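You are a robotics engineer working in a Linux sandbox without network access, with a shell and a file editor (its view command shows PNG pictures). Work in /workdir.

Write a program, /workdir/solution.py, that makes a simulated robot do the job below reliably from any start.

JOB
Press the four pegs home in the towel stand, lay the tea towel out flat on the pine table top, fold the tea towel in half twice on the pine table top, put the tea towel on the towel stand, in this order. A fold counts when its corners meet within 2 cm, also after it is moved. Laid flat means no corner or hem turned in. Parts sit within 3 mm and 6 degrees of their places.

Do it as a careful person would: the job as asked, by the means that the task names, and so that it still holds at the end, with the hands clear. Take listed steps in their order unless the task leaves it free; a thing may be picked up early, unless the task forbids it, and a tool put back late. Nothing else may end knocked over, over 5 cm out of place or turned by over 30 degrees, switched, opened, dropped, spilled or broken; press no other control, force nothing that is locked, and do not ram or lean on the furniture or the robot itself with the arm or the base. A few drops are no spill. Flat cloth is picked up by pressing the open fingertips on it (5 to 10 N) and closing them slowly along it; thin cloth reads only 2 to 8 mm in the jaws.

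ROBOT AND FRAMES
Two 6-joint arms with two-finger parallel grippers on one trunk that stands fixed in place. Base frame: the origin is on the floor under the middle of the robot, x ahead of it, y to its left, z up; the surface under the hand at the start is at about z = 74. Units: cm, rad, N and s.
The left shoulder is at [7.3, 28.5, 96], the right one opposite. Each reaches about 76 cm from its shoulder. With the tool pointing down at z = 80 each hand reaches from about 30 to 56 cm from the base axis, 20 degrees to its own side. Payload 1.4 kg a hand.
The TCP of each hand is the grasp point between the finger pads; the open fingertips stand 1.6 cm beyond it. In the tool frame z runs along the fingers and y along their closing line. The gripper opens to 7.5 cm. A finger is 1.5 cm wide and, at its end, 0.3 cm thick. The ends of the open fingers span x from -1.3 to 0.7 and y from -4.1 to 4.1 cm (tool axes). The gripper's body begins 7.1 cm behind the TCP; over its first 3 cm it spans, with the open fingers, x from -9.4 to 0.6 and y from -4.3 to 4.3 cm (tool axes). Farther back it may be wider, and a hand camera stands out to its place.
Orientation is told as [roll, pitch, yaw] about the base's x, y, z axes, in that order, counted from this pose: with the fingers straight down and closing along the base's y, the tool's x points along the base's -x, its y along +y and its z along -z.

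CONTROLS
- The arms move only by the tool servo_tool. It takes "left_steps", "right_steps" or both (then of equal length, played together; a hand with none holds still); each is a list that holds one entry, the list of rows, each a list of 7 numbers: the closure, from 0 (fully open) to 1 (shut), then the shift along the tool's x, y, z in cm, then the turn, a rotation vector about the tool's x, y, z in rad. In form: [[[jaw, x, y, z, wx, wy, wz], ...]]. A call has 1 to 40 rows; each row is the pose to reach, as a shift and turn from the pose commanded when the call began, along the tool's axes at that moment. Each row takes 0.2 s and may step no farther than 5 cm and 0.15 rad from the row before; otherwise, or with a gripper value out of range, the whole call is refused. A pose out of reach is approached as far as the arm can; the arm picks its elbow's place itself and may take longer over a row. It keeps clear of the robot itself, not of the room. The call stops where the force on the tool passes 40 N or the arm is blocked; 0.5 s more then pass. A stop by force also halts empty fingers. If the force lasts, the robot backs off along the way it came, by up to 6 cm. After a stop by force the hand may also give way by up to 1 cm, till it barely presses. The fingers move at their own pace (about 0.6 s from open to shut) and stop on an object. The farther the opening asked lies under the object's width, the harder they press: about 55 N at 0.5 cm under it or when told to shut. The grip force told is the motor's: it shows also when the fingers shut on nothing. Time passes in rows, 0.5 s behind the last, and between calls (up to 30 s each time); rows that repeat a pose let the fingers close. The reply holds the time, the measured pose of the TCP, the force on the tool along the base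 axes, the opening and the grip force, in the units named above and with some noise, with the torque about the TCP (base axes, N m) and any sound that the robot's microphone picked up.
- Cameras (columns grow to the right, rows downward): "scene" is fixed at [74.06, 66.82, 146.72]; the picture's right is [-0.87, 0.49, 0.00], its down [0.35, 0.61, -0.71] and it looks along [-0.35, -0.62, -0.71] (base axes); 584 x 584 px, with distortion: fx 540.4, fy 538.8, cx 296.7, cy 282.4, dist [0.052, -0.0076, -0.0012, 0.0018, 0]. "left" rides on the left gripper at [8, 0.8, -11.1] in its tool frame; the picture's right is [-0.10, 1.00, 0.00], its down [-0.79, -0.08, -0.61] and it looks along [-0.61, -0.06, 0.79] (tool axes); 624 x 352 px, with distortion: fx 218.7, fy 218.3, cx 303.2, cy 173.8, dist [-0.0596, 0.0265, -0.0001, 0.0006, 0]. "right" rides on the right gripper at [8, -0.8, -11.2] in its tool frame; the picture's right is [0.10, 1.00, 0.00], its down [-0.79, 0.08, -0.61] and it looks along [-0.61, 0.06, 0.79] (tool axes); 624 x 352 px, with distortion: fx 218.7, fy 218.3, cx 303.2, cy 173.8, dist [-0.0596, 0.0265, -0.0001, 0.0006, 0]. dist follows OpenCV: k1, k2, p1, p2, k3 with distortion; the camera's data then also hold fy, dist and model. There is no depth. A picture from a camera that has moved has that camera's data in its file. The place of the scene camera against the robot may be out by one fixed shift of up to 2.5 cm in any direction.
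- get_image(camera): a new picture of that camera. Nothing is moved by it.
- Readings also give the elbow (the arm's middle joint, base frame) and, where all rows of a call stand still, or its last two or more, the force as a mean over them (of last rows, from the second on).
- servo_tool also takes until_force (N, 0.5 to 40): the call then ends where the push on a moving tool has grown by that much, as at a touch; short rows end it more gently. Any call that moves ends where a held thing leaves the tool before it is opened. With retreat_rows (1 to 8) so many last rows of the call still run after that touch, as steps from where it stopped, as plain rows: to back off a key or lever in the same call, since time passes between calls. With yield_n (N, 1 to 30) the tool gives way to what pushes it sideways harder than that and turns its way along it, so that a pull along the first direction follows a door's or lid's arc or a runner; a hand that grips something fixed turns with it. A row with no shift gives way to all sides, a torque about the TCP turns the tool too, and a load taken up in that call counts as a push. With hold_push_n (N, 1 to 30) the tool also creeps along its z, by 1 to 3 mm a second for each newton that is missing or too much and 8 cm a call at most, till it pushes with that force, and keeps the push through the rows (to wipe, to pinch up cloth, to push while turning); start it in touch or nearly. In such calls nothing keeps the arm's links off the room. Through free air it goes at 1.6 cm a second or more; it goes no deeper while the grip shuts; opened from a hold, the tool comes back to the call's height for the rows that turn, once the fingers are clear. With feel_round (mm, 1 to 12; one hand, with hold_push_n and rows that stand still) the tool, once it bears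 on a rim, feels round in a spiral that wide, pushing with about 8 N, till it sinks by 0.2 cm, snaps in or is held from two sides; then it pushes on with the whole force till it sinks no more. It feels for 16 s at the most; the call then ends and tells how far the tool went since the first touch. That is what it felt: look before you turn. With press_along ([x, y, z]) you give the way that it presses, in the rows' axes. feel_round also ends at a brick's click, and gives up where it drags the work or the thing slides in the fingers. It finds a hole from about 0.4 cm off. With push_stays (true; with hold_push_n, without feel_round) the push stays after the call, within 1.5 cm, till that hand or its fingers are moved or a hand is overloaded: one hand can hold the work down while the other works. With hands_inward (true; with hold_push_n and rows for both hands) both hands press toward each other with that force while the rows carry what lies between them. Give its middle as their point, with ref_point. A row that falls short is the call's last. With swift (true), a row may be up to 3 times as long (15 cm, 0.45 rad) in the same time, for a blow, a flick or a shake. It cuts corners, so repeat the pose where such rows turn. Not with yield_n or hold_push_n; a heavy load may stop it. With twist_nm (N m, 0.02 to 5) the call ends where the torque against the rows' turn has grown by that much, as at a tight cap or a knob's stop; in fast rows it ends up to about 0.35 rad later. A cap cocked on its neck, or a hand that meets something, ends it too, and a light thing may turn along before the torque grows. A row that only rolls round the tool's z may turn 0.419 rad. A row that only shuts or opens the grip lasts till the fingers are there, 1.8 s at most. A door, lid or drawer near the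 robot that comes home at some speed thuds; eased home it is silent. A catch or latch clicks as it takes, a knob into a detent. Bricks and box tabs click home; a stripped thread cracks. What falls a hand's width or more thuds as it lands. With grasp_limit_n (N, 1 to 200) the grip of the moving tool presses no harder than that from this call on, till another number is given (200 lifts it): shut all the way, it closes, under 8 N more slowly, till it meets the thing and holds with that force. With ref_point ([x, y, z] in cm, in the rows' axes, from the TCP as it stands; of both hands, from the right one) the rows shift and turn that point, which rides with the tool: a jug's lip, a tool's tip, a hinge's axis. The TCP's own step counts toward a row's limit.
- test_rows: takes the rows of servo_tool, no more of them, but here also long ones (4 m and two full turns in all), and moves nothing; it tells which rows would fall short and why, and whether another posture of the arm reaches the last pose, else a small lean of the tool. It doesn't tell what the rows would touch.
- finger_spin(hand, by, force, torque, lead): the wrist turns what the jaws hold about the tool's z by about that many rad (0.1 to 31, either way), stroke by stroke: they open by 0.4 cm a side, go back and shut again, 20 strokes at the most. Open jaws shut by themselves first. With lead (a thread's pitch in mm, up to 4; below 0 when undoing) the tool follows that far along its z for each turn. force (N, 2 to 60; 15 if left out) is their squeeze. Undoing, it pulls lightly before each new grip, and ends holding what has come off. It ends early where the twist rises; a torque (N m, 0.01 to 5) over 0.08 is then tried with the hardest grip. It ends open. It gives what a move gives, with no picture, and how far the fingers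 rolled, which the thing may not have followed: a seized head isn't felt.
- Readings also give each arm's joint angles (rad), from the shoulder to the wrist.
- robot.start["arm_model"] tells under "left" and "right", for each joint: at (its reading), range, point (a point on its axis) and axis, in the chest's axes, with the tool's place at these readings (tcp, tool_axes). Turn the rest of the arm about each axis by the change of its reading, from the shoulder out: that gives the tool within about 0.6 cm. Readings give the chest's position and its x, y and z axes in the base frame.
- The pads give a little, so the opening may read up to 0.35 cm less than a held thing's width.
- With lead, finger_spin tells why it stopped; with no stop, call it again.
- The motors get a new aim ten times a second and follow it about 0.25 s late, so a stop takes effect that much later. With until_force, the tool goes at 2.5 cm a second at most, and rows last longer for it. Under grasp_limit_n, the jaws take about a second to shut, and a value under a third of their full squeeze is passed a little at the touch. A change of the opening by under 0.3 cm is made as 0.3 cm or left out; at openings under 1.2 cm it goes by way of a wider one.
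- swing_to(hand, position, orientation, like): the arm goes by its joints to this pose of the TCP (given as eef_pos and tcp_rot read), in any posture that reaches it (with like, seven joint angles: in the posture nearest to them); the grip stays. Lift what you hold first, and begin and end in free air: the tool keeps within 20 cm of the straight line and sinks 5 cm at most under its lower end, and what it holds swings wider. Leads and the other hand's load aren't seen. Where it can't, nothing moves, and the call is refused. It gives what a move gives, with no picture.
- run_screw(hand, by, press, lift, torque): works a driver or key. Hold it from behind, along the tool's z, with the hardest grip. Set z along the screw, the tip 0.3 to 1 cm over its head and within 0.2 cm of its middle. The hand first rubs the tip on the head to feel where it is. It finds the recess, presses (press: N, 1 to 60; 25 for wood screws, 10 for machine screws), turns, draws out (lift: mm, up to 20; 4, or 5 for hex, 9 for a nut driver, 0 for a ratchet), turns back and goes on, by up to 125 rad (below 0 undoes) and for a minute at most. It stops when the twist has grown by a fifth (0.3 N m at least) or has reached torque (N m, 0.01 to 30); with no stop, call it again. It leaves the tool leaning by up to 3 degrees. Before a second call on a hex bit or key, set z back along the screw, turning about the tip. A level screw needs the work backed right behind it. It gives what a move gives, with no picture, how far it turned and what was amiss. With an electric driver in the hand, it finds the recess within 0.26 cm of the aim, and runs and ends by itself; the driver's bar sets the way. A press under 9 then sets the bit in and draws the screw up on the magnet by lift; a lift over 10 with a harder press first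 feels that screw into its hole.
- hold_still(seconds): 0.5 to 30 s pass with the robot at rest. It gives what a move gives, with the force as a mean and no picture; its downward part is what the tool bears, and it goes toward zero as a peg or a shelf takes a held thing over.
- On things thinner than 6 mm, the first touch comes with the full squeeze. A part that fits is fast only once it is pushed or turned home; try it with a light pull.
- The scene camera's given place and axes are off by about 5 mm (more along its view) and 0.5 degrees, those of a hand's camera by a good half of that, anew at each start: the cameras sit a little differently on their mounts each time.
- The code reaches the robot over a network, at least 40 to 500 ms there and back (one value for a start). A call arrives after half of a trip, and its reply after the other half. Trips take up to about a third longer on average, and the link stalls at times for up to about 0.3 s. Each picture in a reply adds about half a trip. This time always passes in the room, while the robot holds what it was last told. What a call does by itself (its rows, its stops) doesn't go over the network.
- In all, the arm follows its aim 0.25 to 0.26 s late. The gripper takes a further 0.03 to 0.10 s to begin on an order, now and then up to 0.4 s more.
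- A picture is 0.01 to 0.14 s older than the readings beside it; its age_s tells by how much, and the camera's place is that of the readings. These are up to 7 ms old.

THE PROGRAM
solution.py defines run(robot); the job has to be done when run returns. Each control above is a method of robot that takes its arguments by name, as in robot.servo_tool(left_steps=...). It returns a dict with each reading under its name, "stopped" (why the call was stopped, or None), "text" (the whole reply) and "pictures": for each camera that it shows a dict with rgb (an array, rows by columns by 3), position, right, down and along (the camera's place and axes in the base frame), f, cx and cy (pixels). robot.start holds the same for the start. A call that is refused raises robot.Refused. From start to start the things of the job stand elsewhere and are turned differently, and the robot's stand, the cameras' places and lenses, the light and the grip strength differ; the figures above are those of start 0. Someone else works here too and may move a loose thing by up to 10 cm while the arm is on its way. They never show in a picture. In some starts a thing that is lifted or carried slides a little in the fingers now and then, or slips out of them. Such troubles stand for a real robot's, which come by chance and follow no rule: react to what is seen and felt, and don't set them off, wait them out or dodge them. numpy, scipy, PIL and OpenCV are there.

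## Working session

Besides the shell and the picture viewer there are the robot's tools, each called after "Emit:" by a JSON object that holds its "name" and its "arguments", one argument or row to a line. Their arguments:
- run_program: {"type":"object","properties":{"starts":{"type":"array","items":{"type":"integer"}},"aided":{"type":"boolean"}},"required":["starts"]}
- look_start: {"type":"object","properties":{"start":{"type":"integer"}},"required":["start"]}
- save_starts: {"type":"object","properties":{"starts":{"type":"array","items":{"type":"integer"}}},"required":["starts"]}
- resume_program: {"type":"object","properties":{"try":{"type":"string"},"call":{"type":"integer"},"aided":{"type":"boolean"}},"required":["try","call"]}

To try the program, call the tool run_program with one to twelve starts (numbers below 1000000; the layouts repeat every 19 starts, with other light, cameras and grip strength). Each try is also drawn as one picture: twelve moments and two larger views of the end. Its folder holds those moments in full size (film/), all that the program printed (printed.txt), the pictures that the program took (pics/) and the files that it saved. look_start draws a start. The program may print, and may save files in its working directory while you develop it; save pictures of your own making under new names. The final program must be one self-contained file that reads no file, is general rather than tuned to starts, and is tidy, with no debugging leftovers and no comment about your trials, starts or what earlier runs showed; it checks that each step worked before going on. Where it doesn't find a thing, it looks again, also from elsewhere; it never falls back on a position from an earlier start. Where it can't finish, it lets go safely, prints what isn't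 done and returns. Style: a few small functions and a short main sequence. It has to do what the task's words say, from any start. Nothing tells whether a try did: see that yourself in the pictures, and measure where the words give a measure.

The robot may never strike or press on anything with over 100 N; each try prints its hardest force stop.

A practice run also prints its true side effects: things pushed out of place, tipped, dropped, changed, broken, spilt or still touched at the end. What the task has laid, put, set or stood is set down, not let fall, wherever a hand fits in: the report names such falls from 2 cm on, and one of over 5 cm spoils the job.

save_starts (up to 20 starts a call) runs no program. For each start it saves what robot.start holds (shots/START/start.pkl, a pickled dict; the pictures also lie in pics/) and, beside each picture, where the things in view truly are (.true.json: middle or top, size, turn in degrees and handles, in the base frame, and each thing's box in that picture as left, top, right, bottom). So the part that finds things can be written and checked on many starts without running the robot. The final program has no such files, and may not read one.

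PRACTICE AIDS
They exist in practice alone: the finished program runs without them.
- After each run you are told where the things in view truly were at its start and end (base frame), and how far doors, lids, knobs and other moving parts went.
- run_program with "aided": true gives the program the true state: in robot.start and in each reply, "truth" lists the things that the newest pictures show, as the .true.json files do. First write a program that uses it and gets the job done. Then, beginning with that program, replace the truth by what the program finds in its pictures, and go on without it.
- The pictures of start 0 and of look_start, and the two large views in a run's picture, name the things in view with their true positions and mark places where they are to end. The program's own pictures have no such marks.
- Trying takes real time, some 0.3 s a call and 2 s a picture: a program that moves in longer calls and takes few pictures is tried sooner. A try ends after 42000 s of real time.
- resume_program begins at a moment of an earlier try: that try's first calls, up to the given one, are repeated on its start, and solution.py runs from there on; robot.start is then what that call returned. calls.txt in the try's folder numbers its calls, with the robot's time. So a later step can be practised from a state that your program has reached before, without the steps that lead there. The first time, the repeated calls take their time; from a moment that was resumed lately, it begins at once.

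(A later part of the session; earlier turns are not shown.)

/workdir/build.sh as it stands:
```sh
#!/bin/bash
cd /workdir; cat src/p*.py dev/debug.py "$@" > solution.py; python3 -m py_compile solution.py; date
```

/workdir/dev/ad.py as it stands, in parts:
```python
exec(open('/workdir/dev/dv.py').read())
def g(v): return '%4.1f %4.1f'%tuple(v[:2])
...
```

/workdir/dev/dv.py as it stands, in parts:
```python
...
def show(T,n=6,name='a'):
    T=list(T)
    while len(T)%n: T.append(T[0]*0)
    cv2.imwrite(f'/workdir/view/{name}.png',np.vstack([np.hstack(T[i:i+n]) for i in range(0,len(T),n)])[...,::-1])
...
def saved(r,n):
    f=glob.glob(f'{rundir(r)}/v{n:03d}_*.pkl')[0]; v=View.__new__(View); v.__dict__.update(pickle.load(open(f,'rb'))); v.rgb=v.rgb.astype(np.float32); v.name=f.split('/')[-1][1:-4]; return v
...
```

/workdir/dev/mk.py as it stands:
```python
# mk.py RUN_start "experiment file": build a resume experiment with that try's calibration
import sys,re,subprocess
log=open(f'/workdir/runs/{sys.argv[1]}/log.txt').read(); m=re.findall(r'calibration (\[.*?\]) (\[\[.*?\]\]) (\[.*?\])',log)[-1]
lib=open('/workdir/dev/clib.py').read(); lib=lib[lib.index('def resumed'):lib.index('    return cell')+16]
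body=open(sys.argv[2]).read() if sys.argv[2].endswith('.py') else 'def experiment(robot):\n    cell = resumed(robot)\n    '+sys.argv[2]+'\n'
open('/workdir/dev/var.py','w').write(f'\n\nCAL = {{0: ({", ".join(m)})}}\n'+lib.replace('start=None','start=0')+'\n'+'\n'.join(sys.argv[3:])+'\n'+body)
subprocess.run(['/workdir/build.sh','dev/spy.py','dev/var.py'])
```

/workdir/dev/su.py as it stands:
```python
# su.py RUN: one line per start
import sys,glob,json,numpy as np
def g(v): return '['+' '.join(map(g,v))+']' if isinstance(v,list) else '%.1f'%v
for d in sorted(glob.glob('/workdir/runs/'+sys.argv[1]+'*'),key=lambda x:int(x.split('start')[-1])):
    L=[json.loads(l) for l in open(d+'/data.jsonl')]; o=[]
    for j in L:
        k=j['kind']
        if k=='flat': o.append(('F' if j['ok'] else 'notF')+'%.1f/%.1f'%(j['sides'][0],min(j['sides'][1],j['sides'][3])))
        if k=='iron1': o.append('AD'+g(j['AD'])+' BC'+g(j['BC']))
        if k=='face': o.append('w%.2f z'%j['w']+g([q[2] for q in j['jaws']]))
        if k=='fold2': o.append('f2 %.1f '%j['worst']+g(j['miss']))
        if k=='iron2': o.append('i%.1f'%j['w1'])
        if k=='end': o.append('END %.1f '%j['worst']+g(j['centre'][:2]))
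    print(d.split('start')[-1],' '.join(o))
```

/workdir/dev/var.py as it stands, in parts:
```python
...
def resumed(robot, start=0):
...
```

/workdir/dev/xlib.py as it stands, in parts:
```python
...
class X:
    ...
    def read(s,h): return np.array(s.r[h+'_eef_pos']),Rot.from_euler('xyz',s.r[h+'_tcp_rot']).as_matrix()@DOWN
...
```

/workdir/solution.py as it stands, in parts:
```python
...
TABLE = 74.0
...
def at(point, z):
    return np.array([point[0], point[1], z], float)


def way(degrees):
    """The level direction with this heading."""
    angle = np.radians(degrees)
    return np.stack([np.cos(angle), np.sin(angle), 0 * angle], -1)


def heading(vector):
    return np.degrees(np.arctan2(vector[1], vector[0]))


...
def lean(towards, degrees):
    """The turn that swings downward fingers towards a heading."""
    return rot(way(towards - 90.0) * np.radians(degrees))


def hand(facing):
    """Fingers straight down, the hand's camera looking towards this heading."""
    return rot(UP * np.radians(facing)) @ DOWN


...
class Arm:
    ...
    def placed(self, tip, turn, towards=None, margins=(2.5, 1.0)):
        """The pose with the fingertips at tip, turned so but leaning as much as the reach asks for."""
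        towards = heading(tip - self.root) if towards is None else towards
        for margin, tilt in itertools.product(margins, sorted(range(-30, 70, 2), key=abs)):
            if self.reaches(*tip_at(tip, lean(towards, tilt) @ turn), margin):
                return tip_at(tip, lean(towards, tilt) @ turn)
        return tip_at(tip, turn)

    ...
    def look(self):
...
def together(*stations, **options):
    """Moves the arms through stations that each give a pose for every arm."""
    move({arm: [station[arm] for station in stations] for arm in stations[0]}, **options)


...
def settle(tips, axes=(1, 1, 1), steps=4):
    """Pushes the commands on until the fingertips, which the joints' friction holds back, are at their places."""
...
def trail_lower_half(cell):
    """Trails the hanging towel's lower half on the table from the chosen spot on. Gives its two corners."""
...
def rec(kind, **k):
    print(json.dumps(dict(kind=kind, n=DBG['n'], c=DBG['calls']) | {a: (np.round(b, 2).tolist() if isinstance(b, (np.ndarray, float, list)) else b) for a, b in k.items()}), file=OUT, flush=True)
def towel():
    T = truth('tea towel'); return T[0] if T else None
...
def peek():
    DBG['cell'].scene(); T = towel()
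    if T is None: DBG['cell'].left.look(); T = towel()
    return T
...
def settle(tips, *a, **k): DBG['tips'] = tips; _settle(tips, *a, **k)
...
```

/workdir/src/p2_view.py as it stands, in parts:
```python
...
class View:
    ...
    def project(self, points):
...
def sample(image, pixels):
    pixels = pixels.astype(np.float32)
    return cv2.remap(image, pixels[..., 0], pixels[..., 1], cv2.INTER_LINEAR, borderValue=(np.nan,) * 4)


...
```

```bash
cd /workdir; python3 dev/fd.py 108 114; python3 dev/ad.py 108 114; python3 dev/su.py 114
```

```text
start crs | A-D,B-C at look | dD,dC to close | dD,dC to release | dD dC after | hemAB CD | AD BC end
108 119 70 | 11.3 13.3  9.4 12.9 |  0.0 -0.1  0.0  0.0 |  0.1 -0.1 -0.5 -0.2 |  0.0  0.0 | 32.2 34.0 |  0.7  0.2  0.2  0.7
108 121 67 | 10.9 13.5 13.2 13.0 |  0.3 -0.2 -1.3 -0.2 |  0.1  0.0 -3.2  0.4 |  0.0  0.0 | 32.8 34.0 |  0.2  0.2  0.5  0.8
108 122 68 | 11.1 13.4 10.3 13.4 |  0.2  0.1  0.0  0.0 | -0.3 -0.0 -0.8  0.1 |  0.0  0.0 | 32.2 33.9 |  0.5 -0.0  0.3  0.4
108 123 67 | 11.0 13.2 10.6 13.2 |  0.0  0.0 -0.2  0.0 | -0.5 -0.0 -0.6 -0.1 |  0.1 -0.1 | 32.5 34.0 |  1.4 -0.5  0.7  0.1
108 124 71 | 12.4 13.5 11.7 13.0 |  0.5 -0.2 -1.3 -0.2 |  0.1  0.1 -2.6  0.4 | -0.2 -0.5 | 32.7 33.8 | -2.0 -2.2  1.4 -1.1
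108 125 67 | 13.1 13.2 12.3 13.3 |  0.4  0.1 -1.1 -0.1 |  0.1 -0.1 -2.6  0.3 |  0.1 -0.1 | 32.5 33.9 |  0.1 -0.4  1.2  0.1
108 126 68 | 12.2 13.6 11.1 12.6 |  0.2  0.1 -0.4  0.0 | -0.3 -0.1 -0.6 -0.0 |  0.0 -0.1 | 32.6 34.0 |  0.2 -0.0  0.8  0.2
108 127 69 | 14.0 13.5 13.5 12.6 |  0.6  0.0 -1.3 -0.2 |  0.2 -0.0 -3.1  0.4 |  0.0  0.0 | 32.5 33.8 |  0.2  0.2  0.8  0.8
108 130 71 | 12.4 13.5 11.2 12.0 |  0.2 -0.0 -0.9 -0.1 |  0.2 -0.0 -1.6  0.2 |  0.0  0.0 | 32.1 33.9 |  0.2 -0.6  1.7 -0.3
114 132 69 | 13.7 13.1 10.8 12.8 |  0.4  0.0 -1.0 -0.1 | -0.3 -0.1 -1.2 -0.1 |  0.0  0.0 | 32.3 33.9 | -0.2 -0.3  1.0  0.1
114 133 68 | 14.1 13.4 14.3 12.7 |  0.4 -0.0 -1.4 -0.0 |  0.5  0.1 -2.8  0.4 | -0.2 -0.2 | 32.5 34.0 | -1.4 -1.5  1.1 -0.6
114 134 68 | 13.9 13.2 12.6 13.0 |  0.3 -0.3 -1.6 -0.2 |  1.0 -0.0 -3.1  0.4 |  0.0 -0.1 | 33.2 33.9 | -1.3 -0.6  1.1 -0.1
114 135 70 | 12.0 13.3 10.2 13.1 |  0.1  0.0 -0.1 -0.1 |  0.1 -0.1 -0.8 -0.1 |  0.0 -0.1 | 32.5 33.8 | -0.2  0.1 -0.2  0.3
114 137 70 | 12.5 13.7 10.0 13.1 |  0.0  0.0  0.0  0.0 |  0.2  0.1 -0.5 -0.1 |  0.0 -0.1 | 32.4 33.9 |  0.6 -0.3 -0.4  0.4
114 138 70 | 12.7 13.5 10.6 13.3 |  0.0 -0.1 -0.4 -0.1 |  0.1  0.0 -0.5 -0.1 |  0.0  0.0 | 32.5 33.8 |  0.4  0.0  0.2  0.4
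114 139 70 | 13.0 13.1 12.0 13.5 |  0.3 -0.1 -1.3 -0.2 |  0.1 -0.2 -3.7  0.2 |  0.0 -0.3 | 32.7 33.9 | -0.5  0.2  0.7  0.4
114 140 70 | 13.3 13.3 12.1 12.7 |  0.2 -0.2 -0.8 -0.2 |  0.1 -0.2 -1.9 -0.1 | -0.3 -0.4 | 32.5 33.9 |  0.6  0.0 -1.1  1.1
114 141 67 | 13.1 13.5 13.9 12.9 |  0.6 -0.2 -2.6 -0.0 |  0.2 -1.3 -5.7 -0.2 |  nan  nan | 32.8 33.9 | 
114 142 70 | 12.7 13.2  9.7 13.4 |  0.3  0.0 -1.1 -0.2 |  0.0 -0.1 -1.0 -0.1 |  0.0  0.0 | 32.6 33.8 | -0.3 -0.3  0.4  0.1
114 143 70 | 13.2 13.6 11.9 13.1 |  0.2  0.2 -0.7 -0.1 |  0.1  0.0 -1.4  0.3 |  0.0  0.1 | 32.5 33.8 |  0.2 -0.3  0.8  0.2
D-A (fold2 along, left): after fold1 | before scoop | in jaws(-z,x) | at release | after | ironed | stack jaws | end      C-B: fold1 | f2 | ironed | end    AD-BC: f2 | ironed | end
119  0.2 -0.7 |  0.0 -0.2 |  0.5 -0.3 |  0.5 -0.3 |  0.2  0.0 |  0.3 -0.1 |  0.4  0.1 |  0.1  0.3   #  0.7 -0.2 | -0.8  0.9 | -0.7  0.9 | -0.8  0.6   #  0.9 -0.2 |  0.9 -0.2 |  1.1 -0.0 |
121  0.2 -0.2 |  0.1  0.2 |  0.8  0.6 |  0.8  0.7 |  0.1  0.8 |  0.1  0.7 |  0.2  0.9 |  0.0  0.8   #  0.8 -0.5 | -0.5 -0.2 | -0.5 -0.2 | -0.4 -0.3   #  0.1 -0.6 |  0.1 -0.6 |  0.3 -0.7 |
122 -0.0 -0.5 |  0.0  0.4 |  0.3  0.6 |  0.4  0.7 | -0.3  1.3 | -0.3  1.3 | -0.1  1.6 | -0.8  1.4   #  0.4 -0.3 | -0.1  0.1 | -0.0  0.1 | -0.3  0.1   #  0.5  0.5 |  0.5  0.5 |  0.1  0.4 |
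123 -0.5 -1.4 | -0.7 -0.8 |  0.1 -0.5 |  0.1 -0.5 | -0.5 -0.2 | -0.3 -0.1 |  0.1  0.0 | -0.3 -0.0   #  0.1 -0.7 |  0.0  0.2 |  0.1  0.1 | -0.1 -0.1   #  0.5  0.7 |  0.5  0.7 |  0.1  0.6 |
124 -2.2  2.0 | -1.4  2.8 | -0.9  3.5 | -1.0  3.4 | -2.8  2.8 | -2.7  2.8 | -2.4  3.0 | -18.9 -9.6   # -1.1 -1.4 |  1.3 -2.5 |  1.2 -2.6 | -8.8 -3.3   #  2.4 -2.4 |  2.3 -2.5 |  5.3  3.7 |
125 -0.4 -0.1 | -0.4  0.1 |  0.5  0.2 |  0.6  0.3 |  0.2 -0.6 |  0.1 -0.5 |  0.4 -0.5 |  0.2 -0.4   #  0.1 -1.2 | -0.5 -1.4 | -0.6 -1.4 | -19.2 -16.0   #  0.6 -1.0 |  0.6 -1.0 | -8.4 -8.1 |
126 -0.0 -0.2 | -0.1  0.4 |  0.4  0.6 |  0.4  0.6 | -0.1  0.8 |  0.1  0.8 |  0.2  1.0 | -0.3  1.0   #  0.2 -0.8 | -0.3  0.1 | -0.3  0.1 | -0.3  0.1   # -0.2  0.6 | -0.5  0.7 | -0.6  0.6 |
127  0.2 -0.2 |  0.2 -0.2 |  0.8 -0.1 |  0.7 -0.1 |  0.6 -0.1 |  0.7 -0.2 |  0.9 -0.2 |  0.7  0.0   #  0.8 -0.8 | -1.2 -0.0 | -1.2  0.1 | -1.3 -0.4   # -0.0  0.2 |  0.0  0.2 | -0.1  0.1 |
130 -0.6 -0.2 | -0.6  0.1 | -0.2  0.3 | -0.1  0.3 | -0.7  0.4 | -0.5  0.4 | -0.3  0.6 | -0.6  0.2   # -0.3 -1.7 | -0.2 -1.2 | -0.1 -1.2 |  0.1 -1.2   #  0.3  0.3 |  0.3  0.4 |  0.2  0.4 |
132 -0.3  0.2 | -0.1  0.3 |  0.2  0.3 |  0.3  0.3 | -0.3  0.8 | -0.2  0.8 | -0.0  0.9 | -0.5  1.0   #  0.1 -1.0 | -0.1 -0.3 | -0.1 -0.3 | -0.2 -0.1   # -0.3  0.6 | -0.4  0.5 | -0.3  0.7 |
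133 -1.5  1.4 | -0.9  1.7 | -0.5  1.9 | -0.5  1.8 | -1.0  1.3 | -0.8  1.2 | -0.7  1.4 | -1.0  1.6   # -0.6 -1.1 |  0.6 -0.6 |  0.6 -0.6 |  0.5 -0.6   #  0.5 -0.5 |  0.4 -0.4 |  0.6  0.0 |
134 -0.6  1.3 |  0.1  1.9 |  0.6  1.9 |  0.6  2.0 | -0.6  1.7 | -0.5  1.6 | -0.3  1.8 | -1.2  1.4   # -0.1 -1.1 |  0.2 -0.2 |  0.1 -0.2 | -0.2 -0.1   # -0.4  0.7 | -0.5  0.8 | -0.9  0.1 |
135  0.1  0.2 |  0.2  0.3 |  0.7  0.5 |  0.6  0.5 |  0.1  1.0 |  0.2  1.1 |  0.4  1.3 | -0.3  1.1   #  0.3  0.2 | -0.1  0.6 | -0.1  0.6 | -0.3  0.6   #  0.8  0.8 |  0.7  0.8 |  0.8  1.1 |
137 -0.3 -0.6 | -0.2  0.6 |  0.1  0.8 |  0.1  0.8 | -0.5  1.4 | -0.3  1.3 | -0.1  1.5 | -0.8  1.3   #  0.4  0.4 | -0.2  0.0 | -0.3  0.1 | -0.2  0.2   # -0.3  1.1 | -0.3  1.1 | -0.9  1.2 |
138  0.0 -0.4 |  0.0  0.3 |  0.7  0.6 |  0.6  0.6 | -0.3  1.1 | -0.3  1.1 |  0.1  1.2 | -0.6  1.3   #  0.4 -0.2 | -0.4  0.4 | -0.4  0.4 | -0.4  0.5   #  0.1  0.2 |  0.1  0.2 |  0.0  0.2 |
139  0.2  0.5 |  0.4  0.4 |  0.8  0.3 |  0.9  0.4 |  0.2  0.7 |  0.3  0.7 |  0.3  0.8 | -0.1  0.8   #  0.4 -0.7 | -0.6  0.3 | -0.5  0.3 | -0.6  0.4   #  0.1  0.1 |  0.1  0.1 |  0.7  0.4 |
140  0.0 -0.6 | -0.1 -0.3 |  0.4 -0.3 |  0.4 -0.3 | -0.4  0.9 | -0.5  1.5 | -0.2  1.8 | -0.5  1.5   #  1.1  1.1 | -0.2  0.9 | -0.1  0.9 |  0.1  0.9   #  0.2 -0.7 |  0.3 -1.0 |  0.5 -1.1 |
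142 -0.3  0.3 | -0.1  0.4 |  0.6  0.1 |  0.6  0.1 |  0.1  0.3 |  0.1  0.2 |  0.2  0.3 |  0.1  0.4   #  0.1 -0.4 | -0.3  0.3 | -0.4  0.2 | -0.8  0.1   #  0.3  0.1 |  0.2  0.1 |  0.0  0.1 |
143 -0.3 -0.2 | -0.3 -0.1 |  0.0  0.1 |  0.1 -0.0 | -0.1  0.1 | -0.2  0.0 |  0.0  0.2 | -0.0  0.1   #  0.2 -0.8 | -0.3 -0.9 | -0.4 -0.9 | -0.6 -1.0   #  0.2  0.9 |  0.2  0.9 | -0.1  0.9 |
132 w0.18 z[-1.8] w0.18 z[-1.0] F33.5/39.6 w0.18 z[-1.6] w0.19 z[-1.5] AD[-0.2 -0.3 0.3] BC[1.0 0.1 0.4] w0.26 z[-2.4 -2.2] f2 1.2 [[-0.2 0.2 0.3] [0.1 0.1 -0.1] [-0.1 -0.1 0.1] [-0.4 1.0 0.2]] i1.1 w0.40 z[-2.4 -1.4 -1.9 -2.0] i1.4 END 1.4 [1.1 -0.9]
133 w0.15 z[-1.8] w0.15 z[-1.7] F33.3/39.5 w0.15 z[-1.3] w0.19 z[-1.5] AD[-1.4 -1.5 0.0] BC[1.1 -0.6 0.5] w0.27 z[-1.5 -1.9] f2 2.0 [[1.0 -1.1 0.5] [-0.3 0.3 -0.1] [0.3 -0.3 0.1] [0.0 0.2 0.3]] i1.7 w0.38 z[-2.5 -2.1 -2.2 -2.4] i1.9 END 1.9 [-0.2 -0.3]
134 w0.17 z[-1.9] w0.17 z[-1.1] F33.5/39.6 w0.18 z[-1.0] w0.19 z[-1.4] AD[-1.3 -0.6 0.1] BC[1.1 -0.1 0.5] w0.23 z[-2.5 -1.9] f2 1.9 [[-0.1 -0.1 0.2] [-0.1 0.1 -0.1] [0.1 -0.1 0.1] [-0.7 1.6 0.3]] i1.9 w0.41 z[-3.5 -0.7 -2.3 -2.8] i1.9 END 1.9 [0.0 -0.8]
135 w0.18 z[-2.3] w0.18 z[-1.3] F33.5/39.8 w0.16 z[-1.7] w0.18 z[-1.6] AD[-0.2 0.1 0.1] BC[-0.2 0.3 0.6] w0.26 z[-2.3 -1.6] f2 1.8 [[0.8 0.3 0.4] [0.1 -0.3 -0.1] [-0.1 0.3 0.1] [0.8 1.3 0.3]] i1.8 w0.42 z[-2.8 -2.5 -2.9 -1.8] i2.0 END 2.0 [1.3 -0.5]
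136 
137 w0.18 z[-2.1] w0.18 z[-0.9] F33.7/39.6 w0.16 z[-1.7] w0.18 z[-1.7] AD[0.6 -0.3 0.2] BC[-0.4 0.4 0.4] w0.25 z[-2.0 -1.9] f2 1.9 [[-0.0 0.4 0.5] [0.1 -0.0 -0.1] [-0.1 0.0 0.1] [-0.6 1.8 0.2]] i1.9 w0.41 z[-2.3 -1.6 -1.9 -1.7] i2.5 END 2.5 [1.1 -0.0]
138 w0.18 z[-2.0] w0.18 z[-0.9] F33.4/39.5 w0.18 z[-1.5] w0.18 z[-1.6] AD[0.4 0.0 0.1] BC[0.2 0.4 0.3] w0.26 z[-2.7 -2.0] f2 1.1 [[0.2 -0.3 0.3] [0.2 -0.2 -0.1] [-0.2 0.2 0.1] [-0.1 0.8 0.2]] i1.1 w0.42 z[-2.6 -1.7 -1.9 -1.9] i1.4 END 1.4 [0.7 0.8]
139 w0.15 z[-1.6] w0.17 z[-1.0] F33.5/39.5 w0.15 z[-1.3] w0.19 z[-1.3] AD[-0.5 0.2 0.3] BC[0.7 0.4 1.3] w0.23 z[-2.7 -1.9] f2 0.8 [[-0.0 -0.3 0.3] [0.3 -0.2 -0.1] [-0.3 0.2 0.1] [0.2 0.4 0.2]] i0.7 w0.42 z[-2.5 -1.5 -2.1 -1.8] i1.2 END 1.2 [1.0 0.3]
140 w0.16 z[-1.9] w0.16 z[-0.9] F33.5/39.5 w0.16 z[-1.5] w0.20 z[-1.7] AD[0.6 0.0 0.2] BC[-1.1 1.1 0.2] w0.26 z[-2.1 -1.8] f2 1.7 [[0.4 -1.2 0.4] [0.1 -0.4 -0.1] [-0.1 0.4 0.1] [0.1 -0.2 0.4]] i2.3 w0.34 z[-3.2 -1.9 -1.8 -2.5] i2.5 END 2.5 [0.7 0.5]
141 w0.16 z[-1.7] w0.18 z[-1.2] F33.7/39.2 w0.16 z[-1.4] w0.20 z[-1.8]
142 w0.15 z[-2.3] w0.15 z[-1.1] F33.5/39.2 w0.19 z[-1.8] w0.19 z[-1.4] AD[-0.3 -0.3 0.1] BC[0.4 0.1 0.2] w0.25 z[-2.2 -1.6] f2 0.6 [[0.2 -0.1 0.5] [0.1 -0.2 -0.1] [-0.1 0.2 0.1] [0.3 0.3 0.2]] i0.5 w0.40 z[-2.6 -1.4 -2.3 -2.2] i0.8 END 0.8 [0.2 -0.2]
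143 w0.17 z[-1.7] w0.19 z[-1.2] F33.4/39.2 w0.17 z[-1.3] w0.18 z[-1.8] AD[0.2 -0.3 0.3] BC[0.8 0.2 0.3] w0.26 z[-2.0 -2.0] f2 1.4 [[0.2 0.9 0.4] [0.1 0.5 -0.1] [-0.1 -0.5 0.1] [0.1 1.0 0.2]] i1.5 w0.38 z[-2.0 -1.0 -2.5 -1.9] i1.5 END 1.5 [1.1 0.3]
```

```bash
cd /workdir; for s in 141 133 137; do echo == $s; python3 - <<E
import json
D=[json.loads(l) for l in open('runs/114_start$s/data.jsonl')]
i=[k for k,d in enumerate(D) if d['kind']=='release'][0]
for d in D[i-9:i+2]:
    if d['kind'] in('corner','release','reach'): print({k:v for k,v in d.items()})
E
done; grep -n "close look" runs/114_start*/log.txt | head -30; cat dev/ed.py
```

```text
== 141
{'kind': 'corner', 'n': 109, 'c': 412, 'which': 'A', 'inward': -35, 'found': [30.85, -3.01], 'true': [[-0.42, 0.33, 0.1]]}
{'kind': 'corner', 'n': 112, 'c': 423, 'which': 'A', 'inward': -28, 'found': [27.51, -3.07], 'true': [[-0.19, 0.54, -0.1]]}
{'kind': 'reach', 'n': 114, 'c': 440, 'r': [-0.29, 0.01]}
{'kind': 'corner', 'n': 115, 'c': 446, 'which': 'D', 'inward': 25, 'found': [30.36, -8.7], 'true': [[0.16, 0.48, 0.1]]}
{'kind': 'corner', 'n': 116, 'c': 448, 'which': 'C', 'inward': 115, 'found': [60.85, -21.54], 'true': [[-0.24, -0.61, 0.1]]}
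{'kind': 'corner', 'n': 117, 'c': 451, 'which': 'BC', 'inward': 112, 'found': [60.21, -24.52], 'true': [[5.03, -2.03, 3.7], [0.47, -0.5, 0.1]]}
{'kind': 'release', 'n': 118, 'c': 462, 'side': 'right', 'which': 'BC', 'jaws': [[-1.35, 0.18, -1.19], [3.89, -3.04, -1.62]], 'at': [[0.19, -0.76, 3.4], [-4.92, 0.3, 0.1]], 'h': 1.77, 'miss': [-0.76, -0.93, -0.03], 't': 69, 'lean': 37}
{'kind': 'release', 'n': 119, 'c': 464, 'side': 'left', 'which': 'AD', 'jaws': [[0.25, 0.38, -1.63], [1.07, -2.92, 0.62]], 'at': [[-0.74, 0.37, 3.9], [-2.16, -0.05, 0.1]], 'h': 2.43, 'miss': [1.32, -2.02, 0.63], 't': 3, 'lean': 36}
== 133
{'kind': 'corner', 'n': 108, 'c': 409, 'which': 'A', 'inward': -35, 'found': [30.71, -4.51], 'true': [[-0.16, 0.38, 1.3]]}
{'kind': 'corner', 'n': 111, 'c': 419, 'which': 'A', 'inward': -20, 'found': [27.82, -4.57], 'true': [[0.07, 0.31, 0.6]]}
{'kind': 'reach', 'n': 113, 'c': 433, 'r': [-0.35, -0.06]}
{'kind': 'corner', 'n': 114, 'c': 439, 'which': 'D', 'inward': 25, 'found': [29.73, -10.78], 'true': [[0.44, 0.55, 0.1]]}
{'kind': 'corner', 'n': 115, 'c': 441, 'which': 'C', 'inward': 115, 'found': [61.46, -22.93], 'true': [[0.05, 0.04, 0.1]]}
{'kind': 'corner', 'n': 116, 'c': 444, 'which': 'BC', 'inward': 114, 'found': [61.26, -24.09], 'true': [[3.19, -0.92, 3.4], [0.04, 0.37, 0.1]]}
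{'kind': 'release', 'n': 117, 'c': 452, 'side': 'right', 'which': 'BC', 'jaws': [[0.27, 0.11, -1.36], [3.29, -2.6, -1.02]], 'at': [[-0.93, 0.25, 2.8], [-3.96, 0.02, 0.1]], 'h': 1.81, 'miss': [0.01, 0.18, 0.01], 't': 68, 'lean': 37}
{'kind': 'release', 'n': 118, 'c': 454, 'side': 'left', 'which': 'AD', 'jaws': [[-0.04, 0.1, -1.28], [-0.04, -2.78, 0.23]], 'at': [[-0.59, -0.03, 2.9], [-2.23, -0.17, 0.1]], 'h': 1.76, 'miss': [0.15, -0.13, -0.04], 't': 20, 'lean': 32}
== 137
{'kind': 'corner', 'n': 111, 'c': 425, 'which': 'A', 'inward': -27, 'found': [27.8, -3.67], 'true': [[-0.03, 0.28, -0.2]]}
{'kind': 'reach', 'n': 113, 'c': 444, 'r': [-0.55, 0.07]}
{'kind': 'corner', 'n': 114, 'c': 450, 'which': 'D', 'inward': 25, 'found': [33.4, -6.86], 'true': [[-0.01, -0.26, 0.1]]}
{'kind': 'corner', 'n': 115, 'c': 452, 'which': 'C', 'inward': 115, 'found': [66.09, -16.32], 'true': [[-0.35, 0.15, 0.1]]}
{'kind': 'corner', 'n': 116, 'c': 456, 'which': 'D', 'inward': 25, 'found': [29.93, -9.95], 'true': [[0.05, -0.3, 0.1]]}
{'kind': 'corner', 'n': 117, 'c': 458, 'which': 'C', 'inward': 115, 'found': [61.95, -21.26], 'true': [[-0.33, 0.1, 0.1]]}
{'kind': 'corner', 'n': 118, 'c': 461, 'which': 'BC', 'inward': 116, 'found': [61.95, -21.31], 'true': [[1.73, 0.12, 3.3], [-0.28, 0.08, 0.1]]}
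{'kind': 'release', 'n': 119, 'c': 469, 'side': 'right', 'which': 'BC', 'jaws': [[0.29, -0.06, -1.82], [1.25, -2.11, 0.34]], 'at': [[-1.36, 0.11, 3.0], [-1.51, -1.05, 0.1]], 'h': 1.77, 'miss': [-0.05, 0.26, -0.03], 't': 66, 'lean': 39}
{'kind': 'release', 'n': 120, 'c': 471, 'side': 'left', 'which': 'AD', 'jaws': [[-0.04, 0.43, -1.47], [-1.75, -3.47, -0.2]], 'at': [[-0.41, -0.02, 3.2], [-3.0, -1.89, 0.1]], 'h': 1.72, 'miss': [0.07, -0.1, -0.08], 't': 22, 'lean': 32}
runs/114_start132/log.txt:59: 836.7 c490 p126 close look True -0.58 -0.29
runs/114_start132/log.txt:65: 980.6 c570 p146 close look True 0.29 0.34
runs/114_start133/log.txt:57: 701.4 c444 p116 close look True -1.15 -0.23
runs/114_start133/log.txt:64: 845.2 c527 p136 close look True -0.04 0.46
runs/114_start134/log.txt:55: 718.5 c458 p117 close look True -1.43 -0.23
runs/114_start134/log.txt:62: 865.5 c541 p137 close look True -0.1 0.72
runs/114_start135/log.txt:62: 705.3 c490 p122 close look True -0.62 -0.17
runs/114_start135/log.txt:70: 829.4 c573 p142 close look True -0.2 0.25
runs/114_start137/log.txt:58: 569.6 c461 p118 close look True -0.05 -0.02
runs/114_start137/log.txt:64: 683.0 c543 p138 close look True -0.29 0.56
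runs/114_start138/log.txt:60: 680.8 c483 p124 close look True 0.11 -0.22
runs/114_start138/log.txt:66: 798.8 c564 p144 close look True 0.12 0.11
runs/114_start139/log.txt:55: 618.7 c456 p118 close look True -2.27 -0.64
runs/114_start139/log.txt:63: 743.5 c539 p138 close look True -0.24 0.53
runs/114_start140/log.txt:58: 653.4 c460 p118 close look True -0.93 -0.17
runs/114_start140/log.txt:65: 783.1 c543 p138 close look True 0.26 0.65
runs/114_start141/log.txt:56: 563.4 c451 p117 close look True -3.0 -0.57
runs/114_start142/log.txt:51: 563.0 c451 p118 close look True -1.39 0.23
runs/114_start142/log.txt:57: 668.9 c532 p138 close look True -0.05 0.28
runs/114_start143/log.txt:54: 735.3 c449 p117 close look True -0.73 0.04
runs/114_start143/log.txt:61: 881.9 c532 p137 close look True -0.12 0.22
def sub(p,*pairs):
    s=open(p).read()
    for a,b in pairs:
        assert s.count(a)==1,(p,a,s.count(a)); s=s.replace(a,b)
    open(p,'w').write(s)
def swap(p,first,next_,new):
    s=open(p).read(); a=s.index(first); b=s.index(next_,a+1) if next_ else len(s); open(p,'w').write(s[:a]+new+s[b:])
```

```bash
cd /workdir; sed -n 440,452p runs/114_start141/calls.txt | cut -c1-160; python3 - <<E
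import json
for s in (141,133,137):
    D=[json.loads(l) for l in open(f'runs/114_start{s}/data.jsonl')]
    for d in D:
        if d['kind'] in('face','reach'): print(s,{k:v for k,v in d.items()})
E
```

```text
440 541.0 s get_image
441 542.4 s servo_tool
442 546.5 s servo_tool
443 550.0 s servo_tool
444 556.5 s servo_tool
445 557.5 s hold_still
446 557.6 s get_image
447 558.7 s hold_still
448 558.8 s get_image
449 562.3 s servo_tool
450 563.4 s hold_still
451 563.4 s get_image
452 564.9 s servo_tool
141 {'kind': 'face', 'n': 79, 'c': 299, 'side': 'right', 'w': 0.16, 'jaws': [[-0.59, 0.02, -1.67]], 'at': [[-1.9, -0.48, -0.1]], 'lean': 37}
141 {'kind': 'reach', 'n': 79, 'c': 299, 'r': [-0.35, -0.17]}
141 {'kind': 'face', 'n': 89, 'c': 337, 'side': 'left', 'w': 0.18, 'jaws': [[1.12, -0.13, -1.25]], 'at': [[-1.82, 0.86, 0.6]], 'lean': 31}
141 {'kind': 'reach', 'n': 89, 'c': 337, 'r': [-0.4, 0.15]}
141 {'kind': 'face', 'n': 104, 'c': 400, 'side': 'right', 'w': 0.16, 'jaws': [[-0.8, -0.06, -1.35]], 'at': [[-1.33, -0.66, 0.1]], 'lean': 37}
141 {'kind': 'reach', 'n': 104, 'c': 400, 'r': [-0.33, 0.14]}
141 {'kind': 'face', 'n': 114, 'c': 440, 'side': 'left', 'w': 0.2, 'jaws': [[0.31, -0.14, -1.8]], 'at': [[-1.72, 0.95, -0.1]], 'lean': 31}
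141 {'kind': 'reach', 'n': 114, 'c': 440, 'r': [-0.29, 0.01]}
133 {'kind': 'face', 'n': 80, 'c': 305, 'side': 'right', 'w': 0.15, 'jaws': [[0.14, -0.13, -1.82]], 'at': [[-2.13, 0.2, -0.1]], 'lean': 37}
133 {'kind': 'reach', 'n': 80, 'c': 305, 'r': [-0.26, -0.08]}
133 {'kind': 'face', 'n': 90, 'c': 345, 'side': 'left', 'w': 0.15, 'jaws': [[0.65, -0.21, -1.68]], 'at': [[-1.86, 0.69, 0.7]], 'lean': 37}
133 {'kind': 'reach', 'n': 90, 'c': 345, 'r': [-0.37, 0.1]}
133 {'kind': 'face', 'n': 103, 'c': 398, 'side': 'right', 'w': 0.15, 'jaws': [[0.16, -0.13, -1.26]], 'at': [[-1.56, 0.01, 0.2]], 'lean': 37}
133 {'kind': 'reach', 'n': 103, 'c': 398, 'r': [-0.29, -0.11]}
133 {'kind': 'face', 'n': 113, 'c': 433, 'side': 'left', 'w': 0.19, 'jaws': [[0.23, -0.25, -1.47]], 'at': [[-1.56, 0.64, 0.6]], 'lean': 37}
133 {'kind': 'reach', 'n': 113, 'c': 433, 'r': [-0.35, -0.06]}
133 {'kind': 'face', 'n': 128, 'c': 502, 'side': 'right', 'w': 0.27, 'jaws': [[2.32, -0.03, -1.46], [0.43, 0.12, -1.93]], 'at': [[-1.26, -2.5, 0.2], [-2.16, -0.8, -0.2]], 'lean': 34}
133 {'kind': 'reach', 'n': 128, 'c': 502, 'r': [-0.33, -0.1]}
133 {'kind': 'face', 'n': 151, 'c': 582, 'side': 'left', 'w': 0.38, 'jaws': [[-0.18, -0.06, -2.5], [1.56, -0.33, -2.06], [0.83, -0.19, -2.22], [1.37, -0.13, -2.41]], 'at': [[-2.08, -0.29, 0.6], [-2.24, 1.42, -0.5], [-2.16, 0.56, 0.1], [-2.1, 1.17, 0.3]], 'lean': 37}
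133 {'kind': 'reach', 'n': 151, 'c': 582, 'r': [-0.31, 0.04]}
137 {'kind': 'face', 'n': 80, 'c': 303, 'side': 'right', 'w': 0.18, 'jaws': [[0.38, 0.0, -2.13]], 'at': [[-2.48, 0.3, -0.2]], 'lean': 37}
137 {'kind': 'reach', 'n': 80, 'c': 303, 'r': [-0.32, -0.07]}
137 {'kind': 'face', 'n': 90, 'c': 350, 'side': 'left', 'w': 0.18, 'jaws': [[0.45, 0.21, -0.95]], 'at': [[-1.8, 0.57, 0.6]], 'lean': 34}
137 {'kind': 'reach', 'n': 90, 'c': 350, 'r': [-0.54, 0.02]}
137 {'kind': 'face', 'n': 103, 'c': 403, 'side': 'right', 'w': 0.16, 'jaws': [[0.09, 0.04, -1.68]], 'at': [[-1.75, 0.03, 0.1]], 'lean': 37}
137 {'kind': 'reach', 'n': 103, 'c': 403, 'r': [-0.35, -0.04]}
137 {'kind': 'face', 'n': 113, 'c': 444, 'side': 'left', 'w': 0.18, 'jaws': [[0.32, 0.12, -1.7]], 'at': [[-1.9, 0.69, -0.2]], 'lean': 34}
137 {'kind': 'reach', 'n': 113, 'c': 444, 'r': [-0.55, 0.07]}
137 {'kind': 'face', 'n': 130, 'c': 518, 'side': 'right', 'w': 0.25, 'jaws': [[0.95, -0.06, -2.02], [0.15, 0.13, -1.91]], 'at': [[-1.9, -1.2, 0.1], [-2.1, -0.6, -0.1]], 'lean': 34}
137 {'kind': 'reach', 'n': 130, 'c': 518, 'r': [-0.4, -0.04]}
137 {'kind': 'face', 'n': 153, 'c': 609, 'side': 'left', 'w': 0.41, 'jaws': [[0.18, 0.21, -2.3], [-0.52, -0.02, -1.61], [-0.27, -0.02, -1.85], [1.52, 0.18, -1.67]], 'at': [[-1.8, 0.12, 0.6], [-1.86, -0.48, -0.2], [-2.0, -0.24, 0.0], [-1.37, 1.35, 0.4]], 'lean': 37}
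137 {'kind': 'reach', 'n': 153, 'c': 609, 'r': [-0.51, 0.15]}
```

```bash
cd /workdir; cat > dev/arc1.py <<'E'
PATHS = {'low': ((7, 7), (3.4, 3.8), (1.4, 2)), 'mid': ((6.5, 10), (3.5, 7.3), (1.6, 4.6), (0.8, 2.8)),
         'med': ((6, 10), (2.6, 7.6), (0.6, 5.4), (0.3, 3)), 'high': ((4.3, 11), (2.2, 8.5), (1.0, 6), (0.3, 3.2))}
def experiment(robot):
    cell = resumed(robot); left, right = cell.left, cell.right
    cell.spot = np.array(SPOT)
    for name in ORDER:
        near, far = trail_lower_half(cell)
        c0 = np.array(towel()['own_corners'])
        course, tips = heading(far - near) + 90, {}
        for arm, corner, diagonal, d in ((right, far + 0.7 * way(course - 90) - 0.35 * way(course), course + 45, 1.35),
                                      (left, near + 2.0 * way(course), course - 45, 1.45)):
            tips[arm] = (corner + (d + 0.3) * way(diagonal), lean(diagonal, 31) @ hand(diagonal - 92))
        places = lambda a, h: {arm: at(tip, TABLE + h) + a * way(course) for arm, (tip, _) in tips.items()}
        poses = lambda a, h: {arm: arm.placed(tip, tips[arm][1], margins=[2.3, 1.0]) for arm, tip in places(a, h).items()}
        together(*(poses(*p) for p in PATHS[name]), step=1.5)
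        right.look(); c1 = np.array((towel() or peek())['own_corners'])
        together(poses(0.5, 1.7) if name == 'low' else poses(0.2, 1.7), step=1.5)
        settle(places(0, 1.8), steps=5)
        right.look(); left.look(); T = peek(); c2 = np.array(T['own_corners'])
        M = np.array([way(course), way(course + 90)]).T
        rec('arc', name=name, course=float(course), look=[(c0[0] - c0[3]) @ M[:, 0], (c0[1] - c0[2]) @ M[:, 0]], d1=(c1[[3, 2]] - c0[[3, 2]]) @ M, d2=(c2[[3, 2]] - c0[[3, 2]]) @ M,
            rim=np.sort(((np.array(T['corners']) - c2[3]) @ M)[:, 0])[2:])
        together(poses(6, 10), poses(14, 20), step=2)
E
grep room runs/114_start141/log.txt runs/114_start133/log.txt; python3 dev/mk.py 114_start141 dev/arc1.py "$(python3 - <<E
import re
l=[x for x in open('runs/114_start141/log.txt') if 'room' in x][0]; print('SPOT =',re.findall(r'\[.*?\]',l)[0])
E
)" "ORDER = ['low','mid','med','high']*3"; tail -32 solution.py | head -12
```

```text
runs/114_start141/log.txt: 315.8 c253 p68 room [29.32, -8.56, 74.0] [48.0, -44.96, 74.0]
runs/114_start133/log.txt: 403.1 c258 p69 room [29.56, -9.72, 74.0] [48.0, -45.01, 74.0]
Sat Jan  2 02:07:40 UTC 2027
    stand, tw, shift = CAL[start]; tw = np.radians(tw)
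    cell.stand, cell.scene_error = np.array(stand), (motion(eye, tw[0]), np.array(shift)); cell.left.twist, cell.right.twist = tw[1:]
    for arm in (cell.left, cell.right):
        arm.jaw = float(arm.width() < 0.8) or 1 - arm.width() / 7.5
        arm.command = arm.reading()
    return cell

SPOT = [29.32, -8.56, 74.0]
ORDER = ['low','mid','med','high']*3
PATHS = {'low': ((7, 7), (3.4, 3.8), (1.4, 2)), 'mid': ((6.5, 10), (3.5, 7.3), (1.6, 4.6), (0.8, 2.8)),
         'med': ((6, 10), (2.6, 7.6), (0.6, 5.4), (0.3, 3)), 'high': ((4.3, 11), (2.2, 8.5), (1.0, 6), (0.3, 3.2))}
def experiment(robot):
```

Emit:
{"name": "resume_program", "arguments": {
  "try": "114_start141",
  "call": 448,
  "aided": true
}}

```text
start 141: the program ran to its end; ended at 920 s after 253 calls; force stops 0; side effects: tea towel is still touched; picture: runs/115_start141/film.png
truly, at the start (base frame, cm): towel stand middle [50.2, 30.3, 74.8], turned -72.0 degrees; pine peg middle [37.4, -20.1, 77.4], turned -91.0 degrees; pine peg middle [37.3, -25.3, 77.4], turned -91.0 degrees; pine peg middle [37.3, -30.5, 77.4], turned -91.0 degrees; pine peg middle [37.2, -35.7, 77.4], turned -91.0 degrees; tea towel middle [58.4, -30.1, 75.2], its own corners [[44.1, -16.2, 74.1], [46.0, -40.5, 74.1], [71.2, -42.8, 74.1], [70.9, -19.5, 74.1]], 48% lying open; pine table top top [69.5, 40.0, 74.0], turned -90.0 degrees; towel stand top [50.2, 30.3, 75.7], turned -72.0 degrees; peg tray middle [37.3, -27.9, 74.6], turned -91.0 degrees
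truly, at the end (base frame, cm): towel stand middle [50.0, 30.2, 74.8], turned -73.0 degrees; pine peg middle [34.7, 38.2, 77.5], turned -9.0 degrees; pine peg middle [58.0, 45.5, 77.5], turned -5.0 degrees; pine peg middle [65.3, 22.2, 77.5], turned -17.0 degrees; pine peg middle [41.9, 14.9, 77.5], turned -17.0 degrees; tea towel middle [50.5, -4.0, 80.2], its own corners [[36.6, 5.1, 95.2], [63.6, -7.8, 94.7], [61.1, -21.7, 74.1], [30.1, -8.3, 74.1]], 48% lying open; pine table top top [69.5, 40.0, 74.0], turned -90.0 degrees; towel stand top [50.0, 30.2, 75.7], turned -73.0 degrees; peg tray middle [37.3, -27.9, 74.6], turned -91.0 degrees
real s 1098
```

```bash
cd /workdir; cat > dev/arcs.py <<'E'
import sys,json,glob
def g(v): return '['+' '.join(map(g,v))+']' if isinstance(v,list) else '%4.1f'%v
for f in sorted(glob.glob(f'/workdir/runs/{sys.argv[1]}*/data.jsonl')):
  for d in sorted((d for d in map(json.loads,open(f)) if d['kind']=='arc'),key=lambda d:d['name']): print(d['name'].ljust(5),'%.0f'%d['course'],'look',g(d['look']),'d1',g(d['d1']),'d2',g(d['d2']),'rim',g(d['rim']))
E
python3 dev/arcs.py 115; grep '!!' runs/115*/log.txt | cut -c1-150 | head
```

```text
high  70 look [14.6 14.0] d1 [[ 0.1  0.0] [ 0.0  0.0]] d2 [[ 0.5  0.1] [-0.1  0.2]] rim [14.7 15.5]
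high  70 look [14.4 13.6] d1 [[ 0.0  0.0] [ 0.0  0.0]] d2 [[ 0.3  0.1] [-0.6  0.3]] rim [14.8 15.4]
high  69 look [13.9 13.4] d1 [[ 0.0  0.0] [ 0.0  0.0]] d2 [[ 0.1  0.0] [-0.1  0.2]] rim [14.8 16.1]
low   70 look [13.9 13.4] d1 [[ 0.8 -0.1] [-2.5  0.1]] d2 [[ 0.9 -0.1] [-3.5  0.1]] rim [13.4 17.0]
low   69 look [14.1 14.0] d1 [[ 0.2 -0.0] [-1.2 -0.0]] d2 [[ 0.3  0.0] [-2.6  0.1]] rim [16.1 18.2]
low   71 look [14.4 13.3] d1 [[ 0.2 -0.1] [-1.1 -0.2]] d2 [[ 0.6 -0.2] [-2.1 -0.2]] rim [14.8 16.4]
med   71 look [14.7 13.6] d1 [[ 0.0 -0.1] [-0.1 -0.0]] d2 [[-0.2 -0.2] [ 0.1  0.0]] rim [16.0 16.3]
med   70 look [14.6 13.8] d1 [[ 0.0  0.0] [ 0.0  0.0]] d2 [[ 0.4 -0.2] [-0.4  0.2]] rim [14.8 15.5]
med   71 look [14.8 13.5] d1 [[ 0.0  0.0] [-0.1 -0.0]] d2 [[ 0.0 -0.4] [-0.1  0.1]] rim [15.1 16.0]
mid   70 look [14.8 14.0] d1 [[ 0.1 -0.1] [-0.1 -0.1]] d2 [[ 0.1 -0.1] [-0.3 -0.0]] rim [15.7 15.7]
mid   68 look [13.8 13.9] d1 [[ 0.0  0.0] [-0.1 -0.1]] d2 [[ 0.1  0.0] [-0.2 -0.2]] rim [15.8 16.2]
mid   70 look [14.2 13.4] d1 [[ 0.0  0.0] [-0.1 -0.1]] d2 [[ 0.2 -0.1] [-0.4 -0.1]] rim [15.5 16.4]
```

```bash
cd /workdir; cat dev/dv.py; cat dev/stack.py | head -30; python3 - <<E
import json
for d in map(json.loads,open('runs/115_start141/data.jsonl')):
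    if d['kind']=='arc': print(d['name'],d['n'])
E
```

```text
import sys,glob,pickle,time
for f in sorted(glob.glob('/workdir/src/p*.py')): exec(compile(open(f).read(),f,'exec'))
np.set_printoptions(precision=2,suppress=True,linewidth=200)
def tile(view,outs,label='',size=200,pad=25):
    uv=np.concatenate([view.project(o) for o in outs]); c=(uv.min(0)+uv.max(0))/2; r=max((uv.max(0)-uv.min(0)).max()/2+pad,20); k=size/(2*r)
    M=np.array([[k,0,size/2-k*c[0]],[0,k,size/2-k*c[1]]]); im=cv2.warpAffine(view.rgb.astype(np.uint8),M,(size,size),flags=cv2.INTER_CUBIC)
    for p in uv: cv2.circle(im,tuple(np.round((M@np.r_[p,1])*16).astype(int).tolist()),12,(0,255,0),-1,cv2.LINE_AA,4)
    cv2.putText(im,label,(3,13),0,0.42,(0,90,255),1,cv2.LINE_AA); return im
def show(T,n=6,name='a'):
    T=list(T)
    while len(T)%n: T.append(T[0]*0)
    cv2.imwrite(f'/workdir/view/{name}.png',np.vstack([np.hstack(T[i:i+n]) for i in range(0,len(T),n)])[...,::-1])
import json
def shot(s):
    d=pickle.load(open(f'/workdir/shots/{s}/start.pkl','rb')); t=json.load(open(f'/workdir/shots/{s}/pics/000_scene.true.json'))['things']; return d,t
LAST={}
def note(v,o,m,x): LAST.update(v=v,o=o,m=m,x=x)
def rundir(r): return sorted(glob.glob('/workdir/runs/'+r+'*'))[-1] if '_' not in r else '/workdir/runs/'+r
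def saved(r,n):
    f=glob.glob(f'{rundir(r)}/v{n:03d}_*.pkl')[0]; v=View.__new__(View); v.__dict__.update(pickle.load(open(f,'rb'))); v.rgb=v.rgb.astype(np.float32); v.name=f.split('/')[-1][1:-4]; return v
def tile2(v,uvs,label,size,box=None,pad=20):
    uv=np.concatenate(uvs) if uvs else np.zeros((0,2))
    if box is None: c=(uv.min(0)+uv.max(0))/2; r=max((uv.max(0)-uv.min(0)).max()/2+pad,20)
    else: c=np.array(box[:2]); r=box[2]
    k=size/(2*r); M=np.array([[k,0,size/2-k*c[0]],[0,k,size/2-k*c[1]]]); im=cv2.warpAffine(v.rgb.astype(np.uint8),M,(size,size),flags=cv2.INTER_CUBIC)
    for p in uv: cv2.circle(im,tuple(np.round((M@np.r_[p,1])*16).astype(int).tolist()),10,(0,255,0),-1,cv2.LINE_AA,4)
    cv2.putText(im,label,(3,13),0,0.42,(0,90,255),1,cv2.LINE_AA); return im
import cv2,numpy as np,sys,subprocess,shlex
ims=[]
for a in sys.argv[1:]:
    a=shlex.split(a); s='sh'
    if a[0] in ('top','near','zoom','cv','sc','zc'): s=a.pop(0)
    if subprocess.run(['python3',f'/workdir/dev/{s}.py']+a,stderr=subprocess.DEVNULL).returncode==0: ims.append(cv2.imread('/workdir/view/a.png'))
ims=ims or [np.zeros((20,20,3),np.uint8)]
W=max(i.shape[1] for i in ims); cv2.imwrite('/workdir/view/a.png',np.vstack([np.pad(i,((0,0),(0,W-i.shape[1]),(0,0))) for i in ims]))
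low 6
mid 12
med 18
high 24
low 30
mid 36
med 42
high 48
low 54
mid 60
med 66
high 72
```

```bash
cd /workdir; cat > dev/t1.py <<'E'
exec(open('/workdir/dev/dv.py').read())
T=[]
for name,n in (('low',30),('mid',12),('mid',36),('high',48)):
    v=saved('115_start141',n); t=[t for t in v.truth if t['name']=='tea towel'][0]; c=np.array(t['own_corners']); crs=heading(c[2]-c[3])+90
    u,w=np.meshgrid(np.arange(-5,40,0.12),np.arange(26,-6,-0.12)); g=c[3]+u[...,None]*way(crs-90)+w[...,None]*way(crs); g[...,2]=74.3
    im=np.nan_to_num(sample(v.rgb,v.project(g))).astype(np.uint8).copy()
    y=int((26-20)/0.12); cv2.line(im,(0,y),(im.shape[1],y),(0,255,0),1); cv2.putText(im,name,(3,13),0,0.5,(0,90,255),1); T.append(im)
show(T,2)
E
python3 dev/t1.py
```

```text
(no output)
```

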